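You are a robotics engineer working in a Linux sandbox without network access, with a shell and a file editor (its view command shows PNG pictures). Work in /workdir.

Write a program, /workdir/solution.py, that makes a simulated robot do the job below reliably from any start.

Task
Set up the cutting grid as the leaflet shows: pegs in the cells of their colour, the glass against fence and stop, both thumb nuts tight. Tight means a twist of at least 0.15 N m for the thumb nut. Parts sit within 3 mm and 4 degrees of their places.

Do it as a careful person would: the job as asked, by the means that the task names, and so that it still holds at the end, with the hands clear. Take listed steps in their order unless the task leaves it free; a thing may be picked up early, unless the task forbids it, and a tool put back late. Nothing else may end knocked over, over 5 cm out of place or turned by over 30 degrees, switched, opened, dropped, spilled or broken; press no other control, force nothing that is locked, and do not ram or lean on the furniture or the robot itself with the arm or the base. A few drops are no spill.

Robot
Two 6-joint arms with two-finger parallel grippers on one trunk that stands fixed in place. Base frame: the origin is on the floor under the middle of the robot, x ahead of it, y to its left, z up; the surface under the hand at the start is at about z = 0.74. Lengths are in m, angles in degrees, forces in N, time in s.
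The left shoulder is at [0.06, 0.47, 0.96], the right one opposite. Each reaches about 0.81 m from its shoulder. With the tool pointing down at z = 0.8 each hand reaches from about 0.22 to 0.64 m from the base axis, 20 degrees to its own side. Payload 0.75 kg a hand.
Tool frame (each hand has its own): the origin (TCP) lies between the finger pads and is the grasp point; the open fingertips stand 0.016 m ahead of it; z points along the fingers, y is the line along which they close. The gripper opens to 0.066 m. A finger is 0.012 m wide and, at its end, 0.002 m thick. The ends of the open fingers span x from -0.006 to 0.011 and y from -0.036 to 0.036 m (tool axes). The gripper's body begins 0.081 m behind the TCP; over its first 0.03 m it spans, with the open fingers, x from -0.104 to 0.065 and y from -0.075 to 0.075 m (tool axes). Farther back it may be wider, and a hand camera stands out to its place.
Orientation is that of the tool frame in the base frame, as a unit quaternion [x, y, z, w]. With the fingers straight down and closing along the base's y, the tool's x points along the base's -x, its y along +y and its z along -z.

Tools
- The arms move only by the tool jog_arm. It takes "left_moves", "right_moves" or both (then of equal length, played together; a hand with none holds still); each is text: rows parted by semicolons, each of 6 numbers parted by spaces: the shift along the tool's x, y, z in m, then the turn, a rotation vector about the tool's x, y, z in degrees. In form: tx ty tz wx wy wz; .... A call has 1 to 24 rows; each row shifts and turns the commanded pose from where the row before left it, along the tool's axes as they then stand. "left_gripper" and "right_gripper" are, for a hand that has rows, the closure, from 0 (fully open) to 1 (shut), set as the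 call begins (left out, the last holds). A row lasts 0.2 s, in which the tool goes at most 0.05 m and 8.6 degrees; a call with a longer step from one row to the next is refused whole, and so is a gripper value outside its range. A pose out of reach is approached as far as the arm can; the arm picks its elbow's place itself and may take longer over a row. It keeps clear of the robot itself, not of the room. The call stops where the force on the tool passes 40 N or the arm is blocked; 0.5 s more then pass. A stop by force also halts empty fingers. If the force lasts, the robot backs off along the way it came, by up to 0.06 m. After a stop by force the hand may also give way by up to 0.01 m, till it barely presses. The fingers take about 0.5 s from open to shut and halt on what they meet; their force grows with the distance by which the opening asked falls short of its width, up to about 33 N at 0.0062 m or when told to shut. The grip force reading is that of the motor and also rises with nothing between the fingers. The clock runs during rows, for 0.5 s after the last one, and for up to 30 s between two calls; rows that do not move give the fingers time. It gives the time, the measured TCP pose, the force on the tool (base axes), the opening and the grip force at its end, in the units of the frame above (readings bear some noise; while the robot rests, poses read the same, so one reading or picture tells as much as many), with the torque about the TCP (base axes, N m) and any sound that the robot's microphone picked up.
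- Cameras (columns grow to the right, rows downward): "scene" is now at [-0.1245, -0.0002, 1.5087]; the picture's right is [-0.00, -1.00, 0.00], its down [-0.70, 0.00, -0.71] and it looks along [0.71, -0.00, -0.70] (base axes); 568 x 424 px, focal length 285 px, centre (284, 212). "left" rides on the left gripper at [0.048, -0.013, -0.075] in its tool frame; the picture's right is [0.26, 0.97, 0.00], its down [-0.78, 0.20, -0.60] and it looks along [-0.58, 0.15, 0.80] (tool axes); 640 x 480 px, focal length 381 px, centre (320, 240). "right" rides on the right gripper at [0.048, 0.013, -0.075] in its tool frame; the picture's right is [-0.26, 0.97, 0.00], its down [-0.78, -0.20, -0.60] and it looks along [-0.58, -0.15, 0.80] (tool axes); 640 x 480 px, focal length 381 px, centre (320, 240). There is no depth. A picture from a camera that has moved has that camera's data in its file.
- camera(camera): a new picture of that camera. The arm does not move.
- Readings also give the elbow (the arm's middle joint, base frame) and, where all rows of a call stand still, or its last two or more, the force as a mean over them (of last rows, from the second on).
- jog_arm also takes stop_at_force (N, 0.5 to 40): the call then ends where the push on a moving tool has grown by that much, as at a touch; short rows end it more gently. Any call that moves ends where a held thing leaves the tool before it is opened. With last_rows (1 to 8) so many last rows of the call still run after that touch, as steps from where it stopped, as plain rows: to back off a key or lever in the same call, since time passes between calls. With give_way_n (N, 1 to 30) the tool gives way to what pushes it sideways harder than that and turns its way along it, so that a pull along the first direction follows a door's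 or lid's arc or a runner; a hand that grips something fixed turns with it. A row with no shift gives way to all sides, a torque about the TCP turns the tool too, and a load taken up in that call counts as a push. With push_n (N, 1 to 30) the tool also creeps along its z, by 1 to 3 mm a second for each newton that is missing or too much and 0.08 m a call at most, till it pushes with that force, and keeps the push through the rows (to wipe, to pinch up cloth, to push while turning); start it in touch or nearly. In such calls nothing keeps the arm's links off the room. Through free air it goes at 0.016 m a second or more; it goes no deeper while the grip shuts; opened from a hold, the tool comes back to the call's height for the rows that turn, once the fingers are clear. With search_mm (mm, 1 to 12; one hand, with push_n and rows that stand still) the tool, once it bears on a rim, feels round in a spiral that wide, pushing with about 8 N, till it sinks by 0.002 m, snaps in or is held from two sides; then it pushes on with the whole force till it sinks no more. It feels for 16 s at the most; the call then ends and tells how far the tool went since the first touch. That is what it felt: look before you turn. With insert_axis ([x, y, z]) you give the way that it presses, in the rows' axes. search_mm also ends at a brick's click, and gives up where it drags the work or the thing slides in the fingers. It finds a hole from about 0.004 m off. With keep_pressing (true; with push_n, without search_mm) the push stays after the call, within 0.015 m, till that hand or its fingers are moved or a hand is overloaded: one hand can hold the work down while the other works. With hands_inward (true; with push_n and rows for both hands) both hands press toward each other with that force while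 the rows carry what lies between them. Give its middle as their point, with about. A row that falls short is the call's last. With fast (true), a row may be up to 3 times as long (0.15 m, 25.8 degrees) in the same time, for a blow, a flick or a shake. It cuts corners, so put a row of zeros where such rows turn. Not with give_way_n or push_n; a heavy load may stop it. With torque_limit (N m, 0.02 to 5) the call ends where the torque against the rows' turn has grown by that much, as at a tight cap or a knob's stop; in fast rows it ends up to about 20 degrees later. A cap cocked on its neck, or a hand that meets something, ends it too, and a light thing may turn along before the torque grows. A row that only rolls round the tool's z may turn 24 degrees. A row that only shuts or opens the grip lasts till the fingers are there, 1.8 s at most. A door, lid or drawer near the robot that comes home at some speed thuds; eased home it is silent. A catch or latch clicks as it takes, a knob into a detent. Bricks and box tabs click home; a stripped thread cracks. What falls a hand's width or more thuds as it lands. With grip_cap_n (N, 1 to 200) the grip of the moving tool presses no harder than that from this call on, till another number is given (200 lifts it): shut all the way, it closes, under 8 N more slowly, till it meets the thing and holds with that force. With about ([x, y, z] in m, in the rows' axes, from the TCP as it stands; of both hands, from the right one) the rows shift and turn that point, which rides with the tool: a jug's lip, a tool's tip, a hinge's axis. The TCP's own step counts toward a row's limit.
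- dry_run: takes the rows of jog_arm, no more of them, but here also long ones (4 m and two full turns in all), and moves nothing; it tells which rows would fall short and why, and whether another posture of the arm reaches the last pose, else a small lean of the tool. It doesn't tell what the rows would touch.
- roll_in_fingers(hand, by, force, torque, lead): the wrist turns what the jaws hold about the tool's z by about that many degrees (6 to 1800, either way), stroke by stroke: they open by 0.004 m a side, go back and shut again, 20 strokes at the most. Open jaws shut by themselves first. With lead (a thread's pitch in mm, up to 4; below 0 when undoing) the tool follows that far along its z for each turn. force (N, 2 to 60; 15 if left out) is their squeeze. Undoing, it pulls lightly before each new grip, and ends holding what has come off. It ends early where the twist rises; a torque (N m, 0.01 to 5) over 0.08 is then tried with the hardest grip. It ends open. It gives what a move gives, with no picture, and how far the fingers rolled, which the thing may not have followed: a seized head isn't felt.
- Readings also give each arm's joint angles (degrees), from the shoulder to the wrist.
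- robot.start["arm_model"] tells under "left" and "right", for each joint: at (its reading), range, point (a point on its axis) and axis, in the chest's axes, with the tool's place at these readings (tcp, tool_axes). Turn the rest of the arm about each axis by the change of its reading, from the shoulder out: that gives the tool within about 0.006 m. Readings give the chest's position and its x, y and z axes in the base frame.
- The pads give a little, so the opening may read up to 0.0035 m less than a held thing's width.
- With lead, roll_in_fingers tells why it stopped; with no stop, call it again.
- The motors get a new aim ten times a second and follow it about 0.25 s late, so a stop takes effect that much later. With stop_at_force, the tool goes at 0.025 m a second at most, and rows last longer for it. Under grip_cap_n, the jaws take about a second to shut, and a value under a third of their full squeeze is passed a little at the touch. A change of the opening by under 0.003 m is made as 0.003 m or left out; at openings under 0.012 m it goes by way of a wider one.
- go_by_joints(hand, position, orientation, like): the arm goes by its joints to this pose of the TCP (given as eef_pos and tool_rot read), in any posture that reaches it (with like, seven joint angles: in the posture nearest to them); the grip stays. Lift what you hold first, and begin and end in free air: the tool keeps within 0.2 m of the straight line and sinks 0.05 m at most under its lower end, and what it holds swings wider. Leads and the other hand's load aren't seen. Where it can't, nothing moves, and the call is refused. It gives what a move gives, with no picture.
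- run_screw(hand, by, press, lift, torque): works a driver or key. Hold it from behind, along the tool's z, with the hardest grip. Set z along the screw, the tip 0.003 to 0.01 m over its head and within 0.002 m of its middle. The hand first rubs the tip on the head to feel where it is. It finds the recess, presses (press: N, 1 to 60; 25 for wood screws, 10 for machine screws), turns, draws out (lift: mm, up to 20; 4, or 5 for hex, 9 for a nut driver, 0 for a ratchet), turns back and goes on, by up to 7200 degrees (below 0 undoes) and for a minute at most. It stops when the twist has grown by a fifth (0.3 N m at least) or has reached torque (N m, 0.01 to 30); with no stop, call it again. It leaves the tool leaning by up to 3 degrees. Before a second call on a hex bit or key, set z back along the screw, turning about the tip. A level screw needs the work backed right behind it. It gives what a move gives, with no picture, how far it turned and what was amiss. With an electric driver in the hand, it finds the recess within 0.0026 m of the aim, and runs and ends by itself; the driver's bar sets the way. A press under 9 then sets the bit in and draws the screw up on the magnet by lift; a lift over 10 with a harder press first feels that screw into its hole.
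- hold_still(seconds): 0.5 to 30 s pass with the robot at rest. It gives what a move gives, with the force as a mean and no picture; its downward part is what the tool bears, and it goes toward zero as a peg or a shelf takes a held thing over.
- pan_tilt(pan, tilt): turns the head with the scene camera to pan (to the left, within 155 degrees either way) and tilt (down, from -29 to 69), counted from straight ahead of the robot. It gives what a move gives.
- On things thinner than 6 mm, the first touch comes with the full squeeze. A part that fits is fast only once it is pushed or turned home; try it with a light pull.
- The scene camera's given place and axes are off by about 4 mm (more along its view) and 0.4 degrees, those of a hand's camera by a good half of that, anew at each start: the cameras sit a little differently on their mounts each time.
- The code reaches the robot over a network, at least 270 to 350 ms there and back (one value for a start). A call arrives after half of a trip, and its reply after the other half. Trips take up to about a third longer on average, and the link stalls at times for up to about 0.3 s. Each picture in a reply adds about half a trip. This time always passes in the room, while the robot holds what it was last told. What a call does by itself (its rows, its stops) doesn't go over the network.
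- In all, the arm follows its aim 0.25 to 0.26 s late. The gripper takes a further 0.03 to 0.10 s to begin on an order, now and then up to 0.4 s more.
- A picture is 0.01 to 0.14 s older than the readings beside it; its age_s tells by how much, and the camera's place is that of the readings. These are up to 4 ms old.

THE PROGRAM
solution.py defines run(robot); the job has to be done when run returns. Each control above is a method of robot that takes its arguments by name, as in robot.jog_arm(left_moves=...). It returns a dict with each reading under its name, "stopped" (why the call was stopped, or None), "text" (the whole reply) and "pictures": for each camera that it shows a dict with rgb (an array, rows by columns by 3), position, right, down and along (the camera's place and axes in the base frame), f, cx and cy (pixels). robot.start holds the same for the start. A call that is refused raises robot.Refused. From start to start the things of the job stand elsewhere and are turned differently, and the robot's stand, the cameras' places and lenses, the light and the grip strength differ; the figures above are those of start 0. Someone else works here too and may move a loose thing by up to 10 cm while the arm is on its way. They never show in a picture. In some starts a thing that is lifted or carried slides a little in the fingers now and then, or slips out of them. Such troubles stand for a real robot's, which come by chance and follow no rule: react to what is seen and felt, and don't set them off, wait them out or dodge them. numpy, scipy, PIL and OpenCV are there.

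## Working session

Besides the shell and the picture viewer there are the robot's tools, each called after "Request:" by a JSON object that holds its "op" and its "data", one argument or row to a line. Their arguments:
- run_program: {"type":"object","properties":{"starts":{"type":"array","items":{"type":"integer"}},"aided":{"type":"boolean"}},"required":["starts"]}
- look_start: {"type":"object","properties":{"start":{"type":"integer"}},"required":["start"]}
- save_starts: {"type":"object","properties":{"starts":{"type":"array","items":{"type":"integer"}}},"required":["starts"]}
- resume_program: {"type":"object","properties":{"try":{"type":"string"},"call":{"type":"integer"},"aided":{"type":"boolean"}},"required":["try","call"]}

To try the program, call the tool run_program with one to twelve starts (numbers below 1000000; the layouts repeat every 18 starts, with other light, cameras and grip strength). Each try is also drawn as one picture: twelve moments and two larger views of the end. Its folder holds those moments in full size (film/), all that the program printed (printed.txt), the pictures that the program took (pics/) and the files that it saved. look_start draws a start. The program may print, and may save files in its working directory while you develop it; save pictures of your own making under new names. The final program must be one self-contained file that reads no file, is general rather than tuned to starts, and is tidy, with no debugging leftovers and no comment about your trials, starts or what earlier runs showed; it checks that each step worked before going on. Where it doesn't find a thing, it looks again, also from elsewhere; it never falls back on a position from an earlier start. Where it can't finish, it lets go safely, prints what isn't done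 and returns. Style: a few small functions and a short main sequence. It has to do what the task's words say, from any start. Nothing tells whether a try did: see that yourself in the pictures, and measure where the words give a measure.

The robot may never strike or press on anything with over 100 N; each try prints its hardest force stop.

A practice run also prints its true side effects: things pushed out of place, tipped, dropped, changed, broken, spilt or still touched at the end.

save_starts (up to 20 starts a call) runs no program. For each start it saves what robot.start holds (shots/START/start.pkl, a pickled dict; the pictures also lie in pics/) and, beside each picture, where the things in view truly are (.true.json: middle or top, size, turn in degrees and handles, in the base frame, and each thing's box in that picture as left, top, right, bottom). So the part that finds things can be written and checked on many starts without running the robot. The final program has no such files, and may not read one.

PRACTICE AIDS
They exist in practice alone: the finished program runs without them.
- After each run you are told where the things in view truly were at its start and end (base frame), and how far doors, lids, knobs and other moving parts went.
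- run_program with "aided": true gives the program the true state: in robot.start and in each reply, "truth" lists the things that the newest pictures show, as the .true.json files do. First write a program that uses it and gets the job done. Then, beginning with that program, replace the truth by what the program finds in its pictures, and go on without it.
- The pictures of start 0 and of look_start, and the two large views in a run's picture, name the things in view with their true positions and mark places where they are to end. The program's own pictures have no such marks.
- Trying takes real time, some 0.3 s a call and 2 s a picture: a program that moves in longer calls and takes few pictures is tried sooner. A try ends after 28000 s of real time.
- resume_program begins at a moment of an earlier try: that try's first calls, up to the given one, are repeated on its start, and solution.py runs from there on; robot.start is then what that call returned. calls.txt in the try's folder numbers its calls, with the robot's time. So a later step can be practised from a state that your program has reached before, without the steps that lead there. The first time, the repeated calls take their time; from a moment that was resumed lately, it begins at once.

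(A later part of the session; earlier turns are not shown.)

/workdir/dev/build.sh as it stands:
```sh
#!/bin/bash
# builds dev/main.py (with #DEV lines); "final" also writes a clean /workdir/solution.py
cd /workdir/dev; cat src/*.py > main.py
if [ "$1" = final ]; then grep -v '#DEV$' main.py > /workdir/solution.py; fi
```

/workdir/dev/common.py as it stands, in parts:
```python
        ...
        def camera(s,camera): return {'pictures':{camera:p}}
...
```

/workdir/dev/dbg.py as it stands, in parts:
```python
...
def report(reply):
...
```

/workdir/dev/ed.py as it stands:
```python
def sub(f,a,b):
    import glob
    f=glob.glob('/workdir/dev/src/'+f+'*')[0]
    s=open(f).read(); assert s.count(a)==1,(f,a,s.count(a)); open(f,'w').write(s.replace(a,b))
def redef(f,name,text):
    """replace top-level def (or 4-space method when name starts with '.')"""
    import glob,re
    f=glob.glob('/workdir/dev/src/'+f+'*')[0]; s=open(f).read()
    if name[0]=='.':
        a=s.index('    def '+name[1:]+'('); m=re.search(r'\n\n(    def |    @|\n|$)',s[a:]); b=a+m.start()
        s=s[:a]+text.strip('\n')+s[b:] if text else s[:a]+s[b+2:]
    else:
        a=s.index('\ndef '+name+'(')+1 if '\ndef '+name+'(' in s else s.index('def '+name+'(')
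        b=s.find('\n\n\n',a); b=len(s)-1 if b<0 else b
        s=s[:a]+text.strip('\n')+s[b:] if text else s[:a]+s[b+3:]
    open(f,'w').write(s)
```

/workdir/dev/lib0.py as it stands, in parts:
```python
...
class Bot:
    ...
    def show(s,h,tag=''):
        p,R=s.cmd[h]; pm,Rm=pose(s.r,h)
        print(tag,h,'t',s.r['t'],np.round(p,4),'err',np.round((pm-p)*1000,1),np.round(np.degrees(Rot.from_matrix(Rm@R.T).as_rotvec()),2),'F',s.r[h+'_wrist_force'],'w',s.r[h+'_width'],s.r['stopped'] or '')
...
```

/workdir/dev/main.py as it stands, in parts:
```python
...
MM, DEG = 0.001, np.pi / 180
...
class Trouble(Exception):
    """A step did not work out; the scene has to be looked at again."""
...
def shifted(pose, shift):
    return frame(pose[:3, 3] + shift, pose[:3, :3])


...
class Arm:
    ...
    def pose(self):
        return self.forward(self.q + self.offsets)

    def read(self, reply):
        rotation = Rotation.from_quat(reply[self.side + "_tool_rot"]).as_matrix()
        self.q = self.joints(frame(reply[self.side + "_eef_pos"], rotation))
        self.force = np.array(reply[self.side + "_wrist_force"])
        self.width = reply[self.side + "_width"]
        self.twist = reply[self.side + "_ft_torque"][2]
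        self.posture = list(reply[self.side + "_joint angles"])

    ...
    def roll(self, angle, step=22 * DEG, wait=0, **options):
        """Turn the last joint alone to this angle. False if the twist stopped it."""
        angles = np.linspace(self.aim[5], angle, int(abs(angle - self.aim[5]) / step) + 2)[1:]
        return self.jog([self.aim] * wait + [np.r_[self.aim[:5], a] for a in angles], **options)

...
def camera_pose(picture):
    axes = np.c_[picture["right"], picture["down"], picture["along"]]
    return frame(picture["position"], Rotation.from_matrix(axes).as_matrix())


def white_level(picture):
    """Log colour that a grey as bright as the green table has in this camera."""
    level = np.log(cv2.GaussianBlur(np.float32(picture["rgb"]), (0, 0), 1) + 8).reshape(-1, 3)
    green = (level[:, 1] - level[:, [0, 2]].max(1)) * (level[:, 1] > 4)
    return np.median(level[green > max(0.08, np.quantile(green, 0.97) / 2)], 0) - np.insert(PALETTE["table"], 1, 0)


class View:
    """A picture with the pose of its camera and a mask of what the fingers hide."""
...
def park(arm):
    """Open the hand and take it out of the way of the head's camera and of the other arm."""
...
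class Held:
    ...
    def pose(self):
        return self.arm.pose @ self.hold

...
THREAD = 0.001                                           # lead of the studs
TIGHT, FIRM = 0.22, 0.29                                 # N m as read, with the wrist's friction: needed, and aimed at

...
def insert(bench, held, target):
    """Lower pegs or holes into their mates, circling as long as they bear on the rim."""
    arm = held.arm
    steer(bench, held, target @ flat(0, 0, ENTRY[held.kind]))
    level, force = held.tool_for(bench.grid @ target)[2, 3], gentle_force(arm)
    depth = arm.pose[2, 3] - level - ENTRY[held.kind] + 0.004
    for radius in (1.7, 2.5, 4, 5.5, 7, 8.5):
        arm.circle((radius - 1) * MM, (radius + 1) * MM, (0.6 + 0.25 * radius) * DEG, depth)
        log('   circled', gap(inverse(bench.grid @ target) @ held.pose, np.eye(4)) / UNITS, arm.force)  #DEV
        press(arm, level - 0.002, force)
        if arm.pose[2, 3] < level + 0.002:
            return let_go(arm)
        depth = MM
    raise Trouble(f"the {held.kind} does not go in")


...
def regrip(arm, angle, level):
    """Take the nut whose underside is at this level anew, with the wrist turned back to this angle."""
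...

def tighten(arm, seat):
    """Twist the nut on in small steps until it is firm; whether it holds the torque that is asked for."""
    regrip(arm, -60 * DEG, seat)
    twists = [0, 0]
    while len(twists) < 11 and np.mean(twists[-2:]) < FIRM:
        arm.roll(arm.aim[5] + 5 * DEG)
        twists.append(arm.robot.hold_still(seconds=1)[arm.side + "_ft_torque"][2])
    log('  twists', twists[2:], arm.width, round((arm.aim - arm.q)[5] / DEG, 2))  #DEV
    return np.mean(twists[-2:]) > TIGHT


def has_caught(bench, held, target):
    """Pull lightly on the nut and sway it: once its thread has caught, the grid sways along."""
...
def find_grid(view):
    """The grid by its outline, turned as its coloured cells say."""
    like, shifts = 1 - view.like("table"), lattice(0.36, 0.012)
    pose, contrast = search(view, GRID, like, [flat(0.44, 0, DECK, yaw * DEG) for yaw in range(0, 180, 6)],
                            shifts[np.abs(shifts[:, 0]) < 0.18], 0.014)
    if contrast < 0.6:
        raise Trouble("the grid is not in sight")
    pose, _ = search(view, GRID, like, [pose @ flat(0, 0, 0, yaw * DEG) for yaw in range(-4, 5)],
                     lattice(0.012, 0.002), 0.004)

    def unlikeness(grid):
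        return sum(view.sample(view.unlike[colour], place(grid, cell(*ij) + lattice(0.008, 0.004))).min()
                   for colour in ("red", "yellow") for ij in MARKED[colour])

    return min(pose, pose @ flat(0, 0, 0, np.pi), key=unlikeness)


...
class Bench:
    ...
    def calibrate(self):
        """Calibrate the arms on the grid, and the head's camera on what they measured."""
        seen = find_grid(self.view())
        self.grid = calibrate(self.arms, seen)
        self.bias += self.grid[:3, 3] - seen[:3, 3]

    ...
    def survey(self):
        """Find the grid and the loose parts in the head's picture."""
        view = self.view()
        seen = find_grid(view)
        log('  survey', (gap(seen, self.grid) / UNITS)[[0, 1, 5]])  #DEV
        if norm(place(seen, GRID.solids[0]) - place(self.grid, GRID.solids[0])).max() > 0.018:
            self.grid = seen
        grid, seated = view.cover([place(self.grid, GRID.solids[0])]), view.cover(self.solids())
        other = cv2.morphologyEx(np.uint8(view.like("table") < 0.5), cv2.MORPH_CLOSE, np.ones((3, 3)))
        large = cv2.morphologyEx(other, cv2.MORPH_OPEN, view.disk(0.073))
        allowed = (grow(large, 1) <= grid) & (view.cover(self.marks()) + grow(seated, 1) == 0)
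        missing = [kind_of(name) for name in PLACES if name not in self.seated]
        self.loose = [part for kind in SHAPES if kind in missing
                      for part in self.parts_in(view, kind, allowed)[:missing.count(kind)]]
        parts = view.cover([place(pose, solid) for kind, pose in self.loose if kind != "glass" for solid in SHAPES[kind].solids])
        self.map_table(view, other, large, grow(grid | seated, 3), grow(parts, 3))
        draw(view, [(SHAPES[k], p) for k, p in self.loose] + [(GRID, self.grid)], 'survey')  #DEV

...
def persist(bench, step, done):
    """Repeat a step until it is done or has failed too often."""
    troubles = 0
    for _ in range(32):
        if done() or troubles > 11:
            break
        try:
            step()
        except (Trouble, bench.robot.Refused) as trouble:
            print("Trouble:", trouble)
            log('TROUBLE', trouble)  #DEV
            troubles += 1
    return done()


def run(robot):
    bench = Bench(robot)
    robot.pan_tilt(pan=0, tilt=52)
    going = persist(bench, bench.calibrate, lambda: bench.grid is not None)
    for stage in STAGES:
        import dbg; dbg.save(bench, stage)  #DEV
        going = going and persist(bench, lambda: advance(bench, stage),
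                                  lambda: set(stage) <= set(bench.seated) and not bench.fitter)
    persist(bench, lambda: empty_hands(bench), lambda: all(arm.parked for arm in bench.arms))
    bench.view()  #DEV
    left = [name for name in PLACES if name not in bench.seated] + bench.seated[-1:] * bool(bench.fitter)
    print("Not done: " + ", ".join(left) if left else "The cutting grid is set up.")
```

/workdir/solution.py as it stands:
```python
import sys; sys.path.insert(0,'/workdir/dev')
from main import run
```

```bash
cd /workdir/dev; cp -r src /workdir/dev/src_054; grep -h "sway" ../runs/054*/log.txt | awk '{printf "%s ",$2}'; echo; grep -h "CHECK glass" ../runs/054*/log.txt | cut -c16- | tr '\n' ' '; echo; grep -h twists ../runs/054*/log.txt | cut -c9-; ./lx 054 42 "sway" 14 3 2 | grep -v "grid fit\|hole"; ./lx 054 44 "does not go in" 22 1 | grep -v "grid fit\|in hand"
```

```text
0.3 0.8 0.4 0.6 0.3 0.4 0.2 0.3 0.3 0.2 0.3 0.4 0.2 0.6 0.3 0.3 0.4 0.3 0.3 0.4 0.7 0.4 0.3 0.4 
 [ 0.15  0.39 -0.02]  [0.03 0.59 0.01]  [-0.05  0.09 -0.06]  [ 0.45  0.42 -0.12]  [ 1.15 -0.6  -0.57]  [ 0.25  0.48 -0.03]  [-0.03  0.65 -0.11]  [ 0.62  0.23 -0.07]  [-0.1   0.33 -0.05]  [-0.22 -0.39 -0.05]  [ 0.13  0.37 -0.37]  [ 0.26 -0.27 -0.15] 
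 [0.17, 0.19, 0.23, 0.28, 0.22, 0.31, 0.36] 0.0252 3.2
 [0.16, 0.23, 0.2, 0.26, 0.39] 0.0255 3.52
 [0.14, 0.17, 0.22, 0.2, 0.26, 0.26, 0.34] 0.025 2.52
 [0.15, 0.16, 0.27, 0.21, 0.33, 0.37] 0.025 3.09
 [0.2, 0.25, 0.21, 0.18, 0.06, 0.24, 0.27, 0.3, 0.35] 0.0248 2.97
 [0.08, 0.15, 0.17, 0.27, 0.13, 0.13, 0.17, 0.28, 0.26] 0.0248 2.5
 [0.09, 0.17, 0.24, 0.25, 0.23, 0.4] 0.025 2.96
 [0.13, 0.12, 0.18, 0.3, 0.34] 0.025 3.22
 [0.13, 0.15, 0.15, 0.02, 0.1, 0.21, 0.23, 0.22, 0.28] 0.0249 2.63
 [0.3, 0.31] 0.0256 2.65
 [0.13, 0.19, 0.22, 0.22, 0.26, 0.28, 0.35] 0.025 3.47
 [0.11, 0.22, 0.18, 0.28, 0.3] 0.025 2.99
 [0.11, 0.17, 0.24, 0.22, 0.28, 0.42] 0.0249 3.44
 [0.12, 0.28, 0.19, 0.33, 0.4] 0.0249 3.6
 [0.15, 0.14, 0.25, 0.23, 0.3, 0.35] 0.0252 2.54
 [0.28, 0.3] 0.0252 2.32
 [0.23, 0.27, 0.19, 0.27, 0.35] 0.0264 2.67
 [0.12, 0.14, 0.2, 0.23, 0.33, 0.28] 0.0251 2.47
 [0.21, 0.21, 0.26, 0.23, 0.31, 0.37] 0.0266 3.32
 [0.09, 0.08, 0.14, 0.17, 0.2, 0.2, 0.24, 0.26, 0.32] 0.0251 2.95
 [0.05, 0.14, 0.21, 0.16, 0.29, 0.25, 0.3, 0.3] 0.0258 3.09
 [0.11, 0.16, 0.13, 0.2, 0.26, 0.26, 0.18, 0.18, 0.19] 0.0261 2.09
 [0.17, 0.11, 0.03, 0.07, 0.09, 0.17, 0.29, 0.23, 0.23] 0.0261 1.47
 [0.01, 0.07, 0.1, 0.17, 0.21, 0.23, 0.23, 0.23, 0.17] 0.0253 3.24
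 [0.3, 0.29] 0.0258 3.22
 [0.14, 0.13, 0.13, 0.3, 0.26, 0.27, 0.3, 0.36] 0.0258 3.3
   press 3.3 [-0.4 -1.9  4. ]
   press 2.0 [-0.5 -3.2  7.3]
  on stud -0.9967727196076277 [-0.5 -3.2  7.3]
  on stud -1.1956669593470277 [-0.5 -2.1  6.3]
  started -1.7995615934777138 [-0.3  0.6  5.7] 0.0252
  miss [  -0.5     1.09   -2.      1.26   -0.61 -179.9 ] [-0.3  0.6  5.7] [d110]
  miss [  -0.26    0.73   -1.88    1.27   -1.41 -179.94] [ 3.8  5.9 -4.6] [d111]
  miss [   0.26    1.39   -1.45    1.83   -0.21 -179.94] [ 1.6  6.7 -5.1] [d112]
  sway 0.8
   press 0.2 [-4.2 -6.4  0.4]
  CHECK nut 1.38 [ 0.07 -0.04  5.26] [d114]
  miss [-1.02 -0.28 37.45 -0.14 -0.07  0.07] [3.1 4.2 2.9] [d076]
  miss [ 0.42 -0.12  5.    0.07  0.05  0.18] [ -7.1 -11.3   0.8] [d077]
  miss [ 0.37 -0.14  3.35  0.02 -0.04  0.15] [-11.3 -16.6   1.3] [d078]
  miss [-0.44  0.27  2.97  0.06  0.06  0.16] [-11.5 -16.    1.3] [d079]
  miss [-0.99  0.5   2.86  0.11  0.15 -0.11] [-6.5 -9.3  2.9] [d080]
   circled [-1.69 -4.96 15.48 -0.56  0.5  -0.15] [ 5.4  7.3 12.7]
   circled [-1.58 -5.31 15.19 -0.69  0.6  -0.14] [ 6.5  9.4 13.6]
   circled [-0.34 -5.18 15.17 -0.68  0.49 -0.01] [ 4.7  6.6 12.7]
   circled [-2.05 -6.3  15.11 -0.79  0.81  0.67] [ 4.5  5.9 13.6]
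   circled [ 0.56 -0.95  2.67  0.36  0.28  0.17] [-1.7 -4.3  2.3]
   press 4.5 [0.9 2.5 8. ]
   press 4.5 [-3.7 -7.2  7.9]
   press 4.5 [-0.8 -1.5 11.8]
   circled [-2.84 -4.7   2.53 -0.44  0.68  0.76] [-4.8 -7.6  8.8]
TROUBLE the bar does not go in
===== aside bar False [ 0.35 -0.44]
```

```bash
cd /workdir/dev; python - <<'EOF'
import glob,re,numpy as np
np.set_printoptions(precision=2,suppress=True,linewidth=200)
X=[]
for d in sorted(glob.glob('/workdir/runs/054_start*')):
    tw=[eval(l[9:l.index(']')+1]) for l in open(d+'/log.txt') if 'twists' in l]
    J=open(d+'/jog.txt').read().split('\n'); seqs=[]; cur=None
    for l in J:
        if not l: continue
        m=re.match(r'\w+ (\d+) aim \[([^\]]*)\] lag \[([^\]]*)\] \[[^\]]*\] \[[^\]]*\] (\S+) (\S+)',l); a=float(m[2].split()[5]); lag=float(m[3].split()[5])
        if m[1]=='1' and abs(a+55)<.01: cur=[]; seqs.append(cur)
        if m[1]!='1': cur=None
        if cur is not None: cur.append((lag,float(m[4]),float(m[5])))
    for t,s in zip(tw,seqs):
        s=np.array(s); X+=[(a,b,c) for a,b,c in zip(s[:,0],s[:,1],t)]
        print(d[-2:],s[:,0],(s[:,2]*1000).round(1)[[0,-1]],'ratio %.3f'%(np.sum(t)/s[:,0].sum()))
X=np.array(X)
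for k in (1,2):
    p=np.polyfit(X[:,0],X[:,k],1); print(p*100,np.std(X[:,k]-np.polyval(p,X[:,0])))
EOF
grep -h "stroke True" ../runs/054*/log.txt | awk '{s+=$NF;q+=$NF*$NF;n++}END{print s/n, sqrt(q/n-(s/n)^2), n}'; grep -h "torque_limit" ../runs/054*/jog.txt | grep -v stopped | sed -E 's/.*lag \[([^]]*)\].*/\1/' | awk '{s+=$6;q+=$6*$6;n++}END{print s/n, sqrt(q/n-(s/n)^2), n}'
```

```text
42 [2.19 2.28 2.65 2.61 2.81 2.93 3.2 ] [24.8 25.2] ratio 0.094
42 [2.28 2.63 2.42 2.64 3.52] [25.2 25.5] ratio 0.092
44 [1.72 2.24 2.13 2.54 2.35 2.9  2.52] [25. 25.] ratio 0.097
44 [2.5  2.29 2.56 2.75 3.25 3.09] [25. 25.] ratio 0.091
45 [2.52 2.79 2.3  2.03 1.32 2.15 2.75 2.71 2.97] [26.9 24.8] ratio 0.096
45 [1.56 2.04 2.06 2.49 1.19 1.84 2.01 2.76 2.5 ] [26.9 24.8] ratio 0.089
54 [1.96 2.06 2.16 2.46 2.75 2.96] [25. 25.] ratio 0.096
54 [2.17 2.62 2.6  2.65 3.22] [25. 25.] ratio 0.081
55 [2.04 1.94 1.65 1.6  1.77 2.41 2.62 2.75 2.63] [26.8 24.9] ratio 0.077
55 [2.64 2.65] [25.6 25.6] ratio 0.115
56 [2.18 2.29 2.4  2.78 3.   3.14 3.47] [25. 25.] ratio 0.086
56 [1.89 2.78 2.35 3.17 2.99] [25. 25.] ratio 0.083
57 [1.94 2.64 2.66 3.21 2.92 3.44] [25.2 24.9] ratio 0.086
57 [2.21 2.93 2.74 3.08 3.6 ] [24.9 24.9] ratio 0.091
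59 [1.61 1.53 2.13 2.39 2.4  2.54] [24.8 25.2] ratio 0.113
59 [1.8  2.32] [25.2 25.2] ratio 0.141
60 [2.06 2.23 2.02 2.37 2.67] [26.4 26.4] ratio 0.115
60 [2.16 2.06 2.55 2.43 2.79 2.47] [25.1 25.1] ratio 0.090
61 [2.37 2.46 2.54 2.75 2.89 3.32] [26.6 26.6] ratio 0.097
61 [1.62 1.74 2.05 2.32 2.09 2.25 2.39 2.67 2.95] [25.3 25.1] ratio 0.085
62 [1.6  2.17 2.25 2.57 2.81 2.9  2.89 3.09] [25.2 25.8] ratio 0.084
62 [2.37 2.4  2.38 2.71 3.13 3.23 2.91 2.73 2.09] [25.2 26.1] ratio 0.070
62 [1.56 1.09 0.58 0.5  0.95 1.67 1.99 1.46 1.47] [27.  26.1] ratio 0.123
66 [1.57 1.8  2.44 2.36 2.57 2.65 3.17 3.   3.24] [26.1 25.3] ratio 0.062
66 [3.06 3.22] [25.3 25.8] ratio 0.094
66 [2.04 2.39 2.4  3.13 2.99 3.3  2.91 3.3 ] [25.3 25.8] ratio 0.084
[16.71 -7.35] 0.06775272293210477
[11.14 -5.36] 0.05465921430124846
0.0418229 0.0365193 192
0.62026 0.211971 192
```

```bash
cd /workdir/dev; cat > /tmp/e5.py <<'EOF'
from ed import *
redef('i','tighten','''
def tighten(arm, seat):
    """Twist the nut on in small steps until it is firm; whether it has borne the torque that is asked for."""
    regrip(arm, -60 * DEG, seat)
    twists, borne = [0, 0], 0
    while len(twists) < 12 and borne < FIRM:
        arm.roll(arm.aim[5] + 5 * DEG)
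        twists.append(arm.robot.hold_still(seconds=1)[arm.side + "_ft_torque"][2])
        borne = max(borne, np.mean(twists[-3:]))
    log('  twists', twists[2:], arm.width, round((arm.aim - arm.q)[5] / DEG, 2))  #DEV
    return borne > TIGHT
''')
sub('i','TIGHT, FIRM = 0.22, 0.29 ','TIGHT, FIRM = 0.24, 0.28 ')
sub('i','if arm.pose[2, 3] < level + 0.002:','if arm.pose[2, 3] < level + 0.0035:')
sub('j','''    if contrast < 0.6:
        raise Trouble("the grid is not in sight")
''','''    if contrast < 0.6:
        return None
''')
sub('j','"""The grid by its outline, turned as its coloured cells say."""','"""The grid by its outline, turned as its coloured cells say; None if it doesn\'t show."""')
redef('j','.view','''
    def overview(self):
        """A picture from the head with both arms out of the way, and the grid's pose in it."""
        for arm in self.arms:
            park(arm)
        for pan, tilt in ((0, 52), (12, 46), (-12, 58)):
            self.robot.pan_tilt(pan=pan, tilt=tilt)
            reply = self.robot.camera(camera="scene")
            picture = reply["pictures"]["scene"]
            import dbg; dbg.report(reply)  #DEV
            view = View(picture, shifted(camera_pose(picture), self.bias), white_level(picture))
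            if (grid := find_grid(view)) is not None:
                return view, grid
        raise Trouble("the grid is not in sight")
''')
sub('j','''        seen = find_grid(self.view())
''','''        _, seen = self.overview()
''')
sub('j','''        view = self.view()
        seen = find_grid(view)
''','''        view, seen = self.overview()
''')
sub('k','''    robot.pan_tilt(pan=0, tilt=52)
''','')
sub('k','bench.view()  #DEV','bench.overview()  #DEV')
sub('k','except (Trouble, bench.robot.Refused) as trouble:','except (Trouble, ValueError, bench.robot.Refused) as trouble:')
sub('k',"log('TROUBLE', trouble)  #DEV","import traceback; log('TROUBLE', trouble, '' if isinstance(trouble, Trouble) else traceback.format_exc())  #DEV")
EOF
PYTHONPATH=. python /tmp/e5.py; cp /workdir/solution.py stub.py; ./build.sh final; cd ..; python -m pyflakes solution.py 2>&1 | head; python -c "import solution"; grep -n "log(\|draw(\|dbg\|UNITS\|DEV" solution.py; wc solution.py; awk 'length>125' solution.py | wc -l
```

```text
python3.13: No module named pyflakes
284:    level = np.log(cv2.GaussianBlur(np.float32(picture["rgb"]), (0, 0), 1) + 8).reshape(-1, 3)
296:        level = np.float32(np.log(self.rgb + 8) - white)
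 1432  9044 68889 solution.py
5
```

Request:
{"op": "run_program", "data": {
  "starts": [100,101,102,103,104,105,106,107,108,109,110,111]
}}

```text
start 100: the program ran to its end; ended at 1825 s after 875 calls; force stops 0; side effects: none; picture: runs/055_start100/film.png
truly, at the start (base frame, m): waffle cutting grid middle [0.466, -0.043, 0.748], turned -91.0 degrees; squaring fence middle [0.367, 0.228, 0.752], turned 101.0 degrees; glass stop middle [0.446, 0.193, 0.753], turned -172.0 degrees; bar foot middle [0.29, 0.034, 0.757], turned 174.0 degrees; bar foot middle [0.404, -0.251, 0.757], turned 29.0 degrees; long teal glass strip middle [0.612, 0.25, 0.759], turned -78.0 degrees; guide bar middle [0.487, -0.313, 0.747], turned 3.0 degrees; thumb nut middle [0.342, -0.307, 0.748], turned 78.0 degrees; thumb nut middle [0.664, -0.371, 0.748], turned 59.0 degrees
truly, at the end (base frame, m): waffle cutting grid middle [0.342, -0.059, 0.748], turned -92.0 degrees; squaring fence middle [0.3, 0.024, 0.758], turned 88.0 degrees; glass stop middle [0.347, 0.058, 0.759], turned -92.0 degrees; bar foot middle [0.423, -0.062, 0.763], turned 87.0 degrees; long teal glass strip middle [0.332, -0.035, 0.757], turned -92.0 degrees; guide bar middle [0.343, -0.059, 0.767], turned -93.0 degrees; thumb nut middle [0.423, -0.062, 0.782], turned -160.0 degrees; thumb nut middle [0.261, -0.055, 0.782], turned 170.0 degrees
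Trouble: the stop is not where it was seen
Trouble: the fence has slipped in the fingers
Trouble: the foot has slipped in the fingers
Trouble: the foot has slipped in the fingers
The cutting grid is set up.

start 101: the program ran to its end; ended at 1723 s after 827 calls; force stops 0; side effects: none; picture: runs/055_start101/film.png
truly, at the start (base frame, m): waffle cutting grid middle [0.491, 0.093, 0.748], turned -88.0 degrees; squaring fence middle [0.417, 0.379, 0.752], turned -128.0 degrees; glass stop middle [0.499, 0.333, 0.753], turned -14.0 degrees; bar foot middle [0.272, 0.245, 0.757], turned 65.0 degrees; bar foot middle [0.442, -0.136, 0.757], turned -156.0 degrees; long teal glass strip middle [0.57, 0.364, 0.759], turned -83.0 degrees; guide bar middle [0.667, -0.238, 0.747], turned 83.0 degrees; thumb nut middle [0.526, -0.139, 0.748], turned -26.0 degrees; thumb nut middle [0.58, -0.126, 0.748], turned 11.0 degrees; strip rest middle [0.57, 0.364, 0.749], turned -83.0 degrees
truly, at the end (base frame, m): waffle cutting grid middle [0.337, -0.066, 0.748], turned -90.0 degrees; squaring fence middle [0.291, 0.015, 0.758], turned 90.0 degrees; glass stop middle [0.336, 0.051, 0.759], turned 90.0 degrees; bar foot middle [0.418, -0.065, 0.763], turned -90.0 degrees; bar foot middle [0.256, -0.066, 0.763], turned -91.0 degrees; long teal glass strip middle [0.326, -0.043, 0.757], turned -90.0 degrees; guide bar middle [0.337, -0.066, 0.767], turned 90.0 degrees; thumb nut middle [0.418, -0.065, 0.782], turned 9.0 degrees; thumb nut middle [0.256, -0.066, 0.782], turned -81.0 degrees; strip rest middle [0.57, 0.364, 0.749], turned -83.0 degrees
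Trouble: the stop has slipped in the fingers
Trouble: the fence has slipped in the fingers
Trouble: the fence has slipped in the fingers
Trouble: the foot has slipped in the fingers
The cutting grid is set up.

start 102: the program ran to its end; ended at 1895 s after 947 calls; force stops 1, the hardest at 53 N; side effects: none; picture: runs/055_start102/film.png
truly, at the start (base frame, m): waffle cutting grid middle [0.438, -0.031, 0.748], turned -22.0 degrees; squaring fence middle [0.326, 0.255, 0.752], turned 95.0 degrees; glass stop middle [0.406, 0.167, 0.753], turned -137.0 degrees; bar foot middle [0.446, 0.272, 0.757], turned -10.0 degrees; bar foot middle [0.332, -0.307, 0.757], turned 98.0 degrees; long teal glass strip middle [0.567, 0.238, 0.759], turned -117.0 degrees; guide bar middle [0.537, -0.342, 0.747], turned 5.0 degrees; thumb nut middle [0.378, -0.323, 0.748], turned -171.0 degrees; thumb nut middle [0.431, -0.282, 0.748], turned -120.0 degrees; cutting grid leaflet middle [0.762, -0.128, 0.873], turned -83.0 degrees
truly, at the end (base frame, m): waffle cutting grid middle [0.42, -0.329, 0.748], turned -1.0 degrees; squaring fence middle [0.338, -0.373, 0.758], turned 179.0 degrees; glass stop middle [0.303, -0.327, 0.759], turned 179.0 degrees; bar foot middle [0.421, -0.248, 0.764], turned -1.0 degrees; bar foot middle [0.421, -0.409, 0.774], turned 27.0 degrees; long teal glass strip middle [0.397, -0.339, 0.757], turned 179.0 degrees; guide bar middle [0.42, -0.327, 0.772], turned 0.0 degrees; thumb nut middle [0.421, -0.246, 0.783], turned -113.0 degrees; thumb nut middle [0.421, -0.407, 0.798], turned -160.0 degrees
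Trouble: the stop has slipped in the fingers
Trouble: the foot has slipped in the fingers
Trouble: the nut has slipped in the fingers
Trouble: the nut is not where it was seen
Trouble: the nut is not where it was seen
Trouble: the nut is not where it was seen
Trouble: the nut is not where it was seen
Trouble: the nut is not in sight
Trouble: the nut is not in sight
Trouble: the nut is not in sight
Trouble: the nut is not in sight
Trouble: the nut is not in sight
Trouble: the nut is not in sight
Trouble: the nut is not in sight
Not done: nut 2

start 103: the program ran to its end; ended at 2101 s after 990 calls; force stops 0; side effects: none; picture: runs/055_start103/film.png
truly, at the start (base frame, m): waffle cutting grid middle [0.434, 0.103, 0.748], turned -3.0 degrees; squaring fence middle [0.318, 0.433, 0.752], turned 54.0 degrees; glass stop middle [0.569, 0.28, 0.753], turned -168.0 degrees; bar foot middle [0.36, 0.315, 0.757], turned 155.0 degrees; bar foot middle [0.436, -0.093, 0.757], turned 20.0 degrees; long teal glass strip middle [0.589, 0.409, 0.759], turned -84.0 degrees; guide bar middle [0.509, -0.231, 0.747], turned 111.0 degrees; thumb nut middle [0.6, -0.051, 0.748], turned -123.0 degrees; thumb nut middle [0.572, -0.126, 0.748], turned 84.0 degrees
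truly, at the end (base frame, m): waffle cutting grid middle [0.361, -0.095, 0.748], turned -4.0 degrees; squaring fence middle [0.277, -0.133, 0.758], turned -5.0 degrees; glass stop middle [0.245, -0.086, 0.759], turned 176.0 degrees; bar foot middle [0.355, -0.175, 0.763], turned 175.0 degrees; bar foot middle [0.368, -0.014, 0.763], turned -4.0 degrees; long teal glass strip middle [0.338, -0.104, 0.757], turned -5.0 degrees; guide bar middle [0.362, -0.095, 0.767], turned 175.0 degrees; thumb nut middle [0.355, -0.175, 0.782], turned 123.0 degrees; thumb nut middle [0.368, -0.014, 0.782], turned 64.0 degrees; strip rest middle [0.589, 0.409, 0.749], turned -84.0 degrees
Trouble: the foot is not where it was seen
Trouble: the foot has slipped in the fingers
Trouble: the foot has slipped in the fingers
Trouble: the bar has slipped in the fingers
Trouble: the bar has slipped in the fingers
The cutting grid is set up.

start 104: the program ran to its end; ended at 1960 s after 956 calls; force stops 0; side effects: none; picture: runs/055_start104/film.png
truly, at the start (base frame, m): waffle cutting grid middle [0.438, 0.119, 0.748], turned -7.0 degrees; squaring fence middle [0.289, 0.444, 0.752], turned -105.0 degrees; glass stop middle [0.384, 0.282, 0.753], turned -105.0 degrees; bar foot middle [0.361, 0.516, 0.757], turned 143.0 degrees; bar foot middle [0.289, -0.048, 0.757], turned 0.0 degrees; long teal glass strip middle [0.581, 0.385, 0.759], turned -80.0 degrees; guide bar middle [0.48, -0.081, 0.747], turned -98.0 degrees; thumb nut middle [0.428, -0.18, 0.748], turned -61.0 degrees; thumb nut middle [0.564, -0.231, 0.748], turned -112.0 degrees
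truly, at the end (base frame, m): waffle cutting grid middle [0.371, -0.104, 0.748], turned -5.0 degrees; squaring fence middle [0.287, -0.142, 0.758], turned 175.0 degrees; glass stop middle [0.255, -0.094, 0.759], turned 175.0 degrees; bar foot middle [0.378, -0.023, 0.763], turned -5.0 degrees; long teal glass strip middle [0.348, -0.112, 0.757], turned -5.0 degrees; guide bar middle [0.371, -0.104, 0.767], turned -4.0 degrees; thumb nut middle [0.378, -0.023, 0.782], turned -112.0 degrees; thumb nut middle [0.364, -0.184, 0.782], turned -164.0 degrees; strip rest middle [0.581, 0.385, 0.749], turned -80.0 degrees
Trouble: the fence has slipped in the fingers
Trouble: the fence has slipped in the fingers
Trouble: the foot has slipped in the fingers
Trouble: the left arm was stopped on its way
Trouble: the bar is not where it was seen
Trouble: the bar has slipped in the fingers
Trouble: the bar has slipped in the fingers
Trouble: the bar has slipped in the fingers
The cutting grid is set up.

start 105: the program ran to its end; ended at 1525 s after 719 calls; force stops 0; side effects: none; picture: runs/055_start105/film.png
truly, at the start (base frame, m): waffle cutting grid middle [0.386, 0.072, 0.748], turned -6.0 degrees; squaring fence middle [0.329, 0.442, 0.752], turned 78.0 degrees; glass stop middle [0.416, 0.303, 0.753], turned -140.0 degrees; bar foot middle [0.276, 0.267, 0.757], turned -138.0 degrees; bar foot middle [0.469, -0.221, 0.757], turned -92.0 degrees; long teal glass strip middle [0.585, 0.313, 0.759], turned -127.0 degrees; guide bar middle [0.479, -0.094, 0.747], turned -86.0 degrees; thumb nut middle [0.296, -0.148, 0.748], turned -102.0 degrees; thumb nut middle [0.547, -0.196, 0.748], turned 144.0 degrees
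truly, at the end (base frame, m): waffle cutting grid middle [0.364, -0.098, 0.748], turned -4.0 degrees; squaring fence middle [0.28, -0.136, 0.758], turned -4.0 degrees; glass stop middle [0.247, -0.089, 0.759], turned 176.0 degrees; bar foot middle [0.37, -0.017, 0.763], turned 175.0 degrees; long teal glass strip middle [0.341, -0.105, 0.757], turned 175.0 degrees; guide bar middle [0.365, -0.097, 0.767], turned -4.0 degrees; thumb nut middle [0.37, -0.017, 0.782], turned 117.0 degrees; thumb nut middle [0.358, -0.179, 0.782], turned 166.0 degrees
Trouble: the bar has slipped in the fingers
Trouble: the nut is not where it was seen
The cutting grid is set up.

start 106: the program ran to its end; ended at 1816 s after 866 calls; force stops 0; side effects: none; picture: runs/055_start106/film.png
truly, at the start (base frame, m): waffle cutting grid middle [0.39, 0.006, 0.748], turned -99.0 degrees; squaring fence middle [0.326, 0.314, 0.752], turned 28.0 degrees; glass stop middle [0.304, 0.23, 0.753], turned 34.0 degrees; bar foot middle [0.677, 0.299, 0.757], turned 78.0 degrees; bar foot middle [0.541, -0.19, 0.757], turned 4.0 degrees; long teal glass strip middle [0.477, 0.322, 0.759], turned -78.0 degrees; guide bar middle [0.599, -0.333, 0.747], turned 56.0 degrees; thumb nut middle [0.471, -0.24, 0.748], turned -9.0 degrees; thumb nut middle [0.427, -0.348, 0.748], turned -147.0 degrees; strip rest middle [0.477, 0.322, 0.749], turned -78.0 degrees; cutting grid leaflet middle [0.736, 0.013, 0.873], turned -109.0 degrees
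truly, at the end (base frame, m): waffle cutting grid middle [0.334, -0.027, 0.748], turned -100.0 degrees; squaring fence middle [0.304, 0.061, 0.758], turned -100.0 degrees; glass stop middle [0.354, 0.088, 0.759], turned 80.0 degrees; bar foot middle [0.254, -0.013, 0.763], turned -101.0 degrees; bar foot middle [0.414, -0.041, 0.763], turned 79.0 degrees; long teal glass strip middle [0.327, -0.002, 0.757], turned -100.0 degrees; guide bar middle [0.335, -0.028, 0.767], turned 80.0 degrees; thumb nut middle [0.254, -0.013, 0.782], turned 121.0 degrees; thumb nut middle [0.414, -0.041, 0.782], turned -164.0 degrees; strip rest middle [0.477, 0.322, 0.749], turned -78.0 degrees
Trouble: the foot has slipped in the fingers
Trouble: the foot has slipped in the fingers
Trouble: the bar has slipped in the fingers
Trouble: the bar has slipped in the fingers
Trouble: the nut has slipped in the fingers
The cutting grid is set up.

start 107: the program ran to its end; ended at 1746 s after 839 calls; force stops 0; side effects: none; picture: runs/055_start107/film.png
truly, at the start (base frame, m): waffle cutting grid middle [0.469, 0.105, 0.748], turned -92.0 degrees; squaring fence middle [0.339, 0.326, 0.752], turned -109.0 degrees; glass stop middle [0.315, 0.232, 0.753], turned -126.0 degrees; bar foot middle [0.288, 0.046, 0.757], turned 153.0 degrees; bar foot middle [0.27, -0.151, 0.757], turned -125.0 degrees; long teal glass strip middle [0.559, 0.384, 0.759], turned -72.0 degrees; guide bar middle [0.388, -0.157, 0.747], turned -168.0 degrees; thumb nut middle [0.515, -0.112, 0.748], turned 20.0 degrees; thumb nut middle [0.531, -0.234, 0.748], turned 112.0 degrees; strip rest middle [0.559, 0.384, 0.749], turned -72.0 degrees
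truly, at the end (base frame, m): waffle cutting grid middle [0.335, -0.06, 0.748], turned -93.0 degrees; squaring fence middle [0.295, 0.024, 0.758], turned -94.0 degrees; glass stop middle [0.342, 0.057, 0.759], turned -94.0 degrees; bar foot middle [0.416, -0.065, 0.763], turned 86.0 degrees; bar foot middle [0.254, -0.055, 0.763], turned -95.0 degrees; long teal glass strip middle [0.325, -0.036, 0.757], turned -94.0 degrees; guide bar middle [0.336, -0.06, 0.767], turned 87.0 degrees; thumb nut middle [0.254, -0.055, 0.782], turned 68.0 degrees; thumb nut middle [0.416, -0.065, 0.782], turned 140.0 degrees; strip rest middle [0.559, 0.384, 0.749], turned -72.0 degrees
Trouble: the fence has slipped in the fingers
Trouble: the fence has slipped in the fingers
The cutting grid is set up.

start 108: the program ran to its end; ended at 1657 s after 765 calls; force stops 0; side effects: none; picture: runs/055_start108/film.png
truly, at the start (base frame, m): waffle cutting grid middle [0.442, 0.059, 0.748], turned -89.0 degrees; squaring fence middle [0.465, 0.409, 0.752], turned 10.0 degrees; glass stop middle [0.401, 0.3, 0.753], turned 136.0 degrees; bar foot middle [0.291, 0.423, 0.757], turned 175.0 degrees; bar foot middle [0.347, -0.175, 0.757], turned -10.0 degrees; long teal glass strip middle [0.567, 0.329, 0.759], turned -92.0 degrees; guide bar middle [0.464, -0.308, 0.747], turned -58.0 degrees; thumb nut middle [0.53, -0.143, 0.748], turned -130.0 degrees; thumb nut middle [0.587, -0.15, 0.748], turned -90.0 degrees; strip rest middle [0.567, 0.329, 0.749], turned -92.0 degrees
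truly, at the end (base frame, m): waffle cutting grid middle [0.334, -0.053, 0.748], turned -87.0 degrees; squaring fence middle [0.284, 0.026, 0.758], turned -87.0 degrees; glass stop middle [0.327, 0.064, 0.759], turned 93.0 degrees; bar foot middle [0.415, -0.049, 0.763], turned 93.0 degrees; bar foot middle [0.253, -0.057, 0.763], turned 92.0 degrees; long teal glass strip middle [0.321, -0.031, 0.757], turned -87.0 degrees; guide bar middle [0.334, -0.053, 0.767], turned -87.0 degrees; thumb nut middle [0.415, -0.049, 0.782], turned -110.0 degrees; thumb nut middle [0.253, -0.057, 0.782], turned -98.0 degrees
Trouble: the fence has slipped in the fingers
Trouble: the left arm was stopped on its way
Trouble: the foot is not where it was seen
Trouble: the foot has slipped in the fingers
The cutting grid is set up.

start 109: the program ran to its end; ended at 2182 s after 1072 calls; force stops 0; side effects: none; picture: runs/055_start109/film.png
truly, at the start (base frame, m): waffle cutting grid middle [0.43, 0.106, 0.748], turned 12.0 degrees; squaring fence middle [0.331, 0.502, 0.752], turned -127.0 degrees; glass stop middle [0.421, 0.284, 0.753], turned 5.0 degrees; bar foot middle [0.341, 0.318, 0.757], turned 174.0 degrees; bar foot middle [0.525, -0.126, 0.757], turned -7.0 degrees; long teal glass strip middle [0.561, 0.396, 0.759], turned -88.0 degrees; guide bar middle [0.607, -0.231, 0.747], turned -128.0 degrees; thumb nut middle [0.593, -0.116, 0.748], turned -26.0 degrees; thumb nut middle [0.391, -0.097, 0.748], turned 145.0 degrees
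truly, at the end (base frame, m): waffle cutting grid middle [0.381, -0.086, 0.748], turned 18.0 degrees; squaring fence middle [0.318, -0.154, 0.758], turned -162.0 degrees; glass stop middle [0.27, -0.122, 0.759], turned 17.0 degrees; bar foot middle [0.406, -0.163, 0.763], turned -163.0 degrees; bar foot middle [0.357, -0.009, 0.763], turned 18.0 degrees; long teal glass strip middle [0.363, -0.104, 0.757], turned 17.0 degrees; guide bar middle [0.382, -0.087, 0.767], turned 17.0 degrees; thumb nut middle [0.406, -0.163, 0.782], turned -127.0 degrees; thumb nut middle [0.357, -0.009, 0.782], turned 171.0 degrees; strip rest middle [0.561, 0.396, 0.749], turned -88.0 degrees
Trouble: the fence has slipped in the fingers
Trouble: the stop has slipped in the fingers
Trouble: the foot has slipped in the fingers
Trouble: the foot has slipped in the fingers
Trouble: the foot has slipped in the fingers
Trouble: the foot has slipped in the fingers
Trouble: the left arm was stopped on its way
The cutting grid is set up.

start 110: the program ran to its end; ended at 1663 s after 801 calls; force stops 0; side effects: none; picture: runs/055_start110/film.png
truly, at the start (base frame, m): waffle cutting grid middle [0.491, 0.047, 0.748], turned -96.0 degrees; squaring fence middle [0.333, 0.345, 0.752], turned 41.0 degrees; glass stop middle [0.462, 0.313, 0.753], turned 77.0 degrees; bar foot middle [0.461, 0.422, 0.757], turned 149.0 degrees; bar foot middle [0.321, -0.087, 0.757], turned -145.0 degrees; long teal glass strip middle [0.539, 0.356, 0.759], turned -94.0 degrees; guide bar middle [0.589, -0.3, 0.747], turned 63.0 degrees; thumb nut middle [0.496, -0.171, 0.748], turned 27.0 degrees; thumb nut middle [0.345, -0.216, 0.748], turned -104.0 degrees; strip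 rest middle [0.539, 0.356, 0.749], turned -94.0 degrees; cutting grid leaflet middle [0.785, 0.057, 0.873], turned -98.0 degrees
truly, at the end (base frame, m): waffle cutting grid middle [0.34, -0.062, 0.748], turned -98.0 degrees; squaring fence middle [0.306, 0.024, 0.758], turned -98.0 degrees; glass stop middle [0.355, 0.055, 0.759], turned 82.0 degrees; bar foot middle [0.42, -0.073, 0.763], turned 81.0 degrees; bar foot middle [0.26, -0.051, 0.763], turned -99.0 degrees; long teal glass strip middle [0.332, -0.037, 0.757], turned -98.0 degrees; guide bar middle [0.341, -0.061, 0.767], turned 82.0 degrees; thumb nut middle [0.26, -0.051, 0.782], turned 55.0 degrees; thumb nut middle [0.42, -0.073, 0.782], turned -46.0 degrees; strip rest middle [0.539, 0.356, 0.749], turned -94.0 degrees
Trouble: the stop has slipped in the fingers
Trouble: the foot has slipped in the fingers
The cutting grid is set up.

start 111: the program ran to its end; ended at 1500 s after 715 calls; force stops 0; side effects: none; picture: runs/055_start111/film.png
truly, at the start (base frame, m): waffle cutting grid middle [0.503, 0.109, 0.748], turned -84.0 degrees; squaring fence middle [0.294, 0.282, 0.752], turned 94.0 degrees; glass stop middle [0.502, 0.301, 0.753], turned 39.0 degrees; bar foot middle [0.422, 0.365, 0.757], turned -132.0 degrees; bar foot middle [0.568, -0.261, 0.757], turned 58.0 degrees; long teal glass strip middle [0.608, 0.396, 0.759], turned -100.0 degrees; guide bar middle [0.476, -0.165, 0.747], turned 110.0 degrees; thumb nut middle [0.271, -0.041, 0.748], turned 24.0 degrees; thumb nut middle [0.461, -0.27, 0.748], turned -24.0 degrees; strip rest middle [0.608, 0.396, 0.749], turned -100.0 degrees; cutting grid leaflet middle [0.777, 0.028, 0.873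], turned -94.0 degrees
truly, at the end (base frame, m): waffle cutting grid middle [0.353, -0.073, 0.748], turned -86.0 degrees; squaring fence middle [0.303, 0.004, 0.758], turned 94.0 degrees; glass stop middle [0.345, 0.044, 0.759], turned 94.0 degrees; bar foot middle [0.434, -0.067, 0.763], turned 94.0 degrees; long teal glass strip middle [0.341, -0.051, 0.757], turned 94.0 degrees; guide bar middle [0.354, -0.072, 0.767], turned 94.0 degrees; thumb nut middle [0.434, -0.067, 0.782], turned -167.0 degrees; thumb nut middle [0.273, -0.078, 0.782], turned -58.0 degrees
The cutting grid is set up.
```

```bash
cd /workdir; cp solution.py dev/solution_055.py; cat runs/055_start102/printed.txt | head -5; ls runs/055_start102; grep -n "stop\|force" runs/055_start102/calls.txt | head; awk '{print $1,$2,$4}' runs/055_start102/calls.txt | sed -n '690,790p' | tr '\n' ';' | sed 's/jog_arm/j/g'; ls runs/055_start102/pics | grep png | tail -90 | head -40 | tr '\n' ' '
```

```text
Trouble: the stop has slipped in the fingers
Trouble: the foot has slipped in the fingers
Trouble: the nut has slipped in the fingers
Trouble: the nut is not where it was seen
Trouble: the nut is not where it was seen
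calls.txt
film
film.png
pics
printed.txt
solution.py
690 1385.3 j;691 1390.8 j;692 1392.4 j;693 1394.0 j;694 1396.2 j;695 1398.0 j;696 1399.6 j;697 1401.6 j;698 1403.6 j;699 1405.5 j;700 1409.7 j;701 1410.8 go_by_joints;702 1412.1 pan_tilt;703 1412.4 camera;704 1417.6 j;705 1417.9 camera;706 1420.8 j;707 1421.2 camera;708 1424.3 j;709 1424.7 camera;710 1427.6 j;711 1427.9 camera;712 1432.9 j;713 1434.0 go_by_joints;714 1437.8 j;715 1438.1 camera;716 1442.2 j;717 1443.3 go_by_joints;718 1447.5 j;719 1447.8 camera;720 1449.9 j;721 1450.2 camera;722 1454.8 j;723 1455.9 go_by_joints;724 1457.2 pan_tilt;725 1457.5 camera;726 1462.7 j;727 1463.0 camera;728 1465.9 j;729 1466.2 camera;730 1469.3 j;731 1469.7 camera;732 1472.6 j;733 1473.0 camera;734 1477.9 j;735 1478.9 go_by_joints;736 1482.5 j;737 1482.9 camera;738 1487.0 j;739 1488.0 go_by_joints;740 1492.2 j;741 1492.5 camera;742 1494.8 j;743 1495.1 camera;744 1499.7 j;745 1500.8 go_by_joints;746 1502.1 pan_tilt;747 1502.4 camera;748 1507.2 j;749 1507.5 camera;750 1510.4 j;751 1510.8 camera;752 1513.9 j;753 1514.2 camera;754 1517.1 j;755 1517.4 camera;756 1522.3 j;757 1523.4 go_by_joints;758 1527.2 j;759 1527.5 camera;760 1530.5 j;761 1530.8 camera;762 1534.8 j;763 1535.8 go_by_joints;764 1540.0 j;765 1540.3 camera;766 1542.7 j;767 1543.0 camera;768 1547.5 j;769 1548.5 go_by_joints;770 1549.9 pan_tilt;771 1550.2 camera;772 1555.0 j;773 1555.3 camera;774 1558.2 j;775 1558.5 camera;776 1561.7 j;777 1562.0 camera;778 1564.9 j;779 1565.2 camera;780 1570.1 j;781 1571.2 go_by_joints;782 1574.8 j;783 1575.2 camera;784 1578.1 j;785 1578.4 camera;786 1582.3 j;787 1583.4 go_by_joints;788 1587.6 j;789 1587.9 camera;790 1590.1 j;773_right.png 777_right.png 779_right.png 783_scene.png 785_left.png 787_left.png 789_left.png 791_left.png 795_right.png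 799_right.png 801_right.png 805_scene.png 807_left.png 809_left.png 811_left.png 813_left.png 817_right.png 819_right.png 823_right.png 825_right.png 829_scene.png 831_left.png 833_left.png 835_left.png 837_left.png 841_right.png 843_right.png 847_right.png 849_right.png 853_scene.png 855_left.png 857_left.png 859_left.png 861_left.png 865_right.png 867_right.png 869_right.png 871_right.png 875_scene.png 877_left.png 
```

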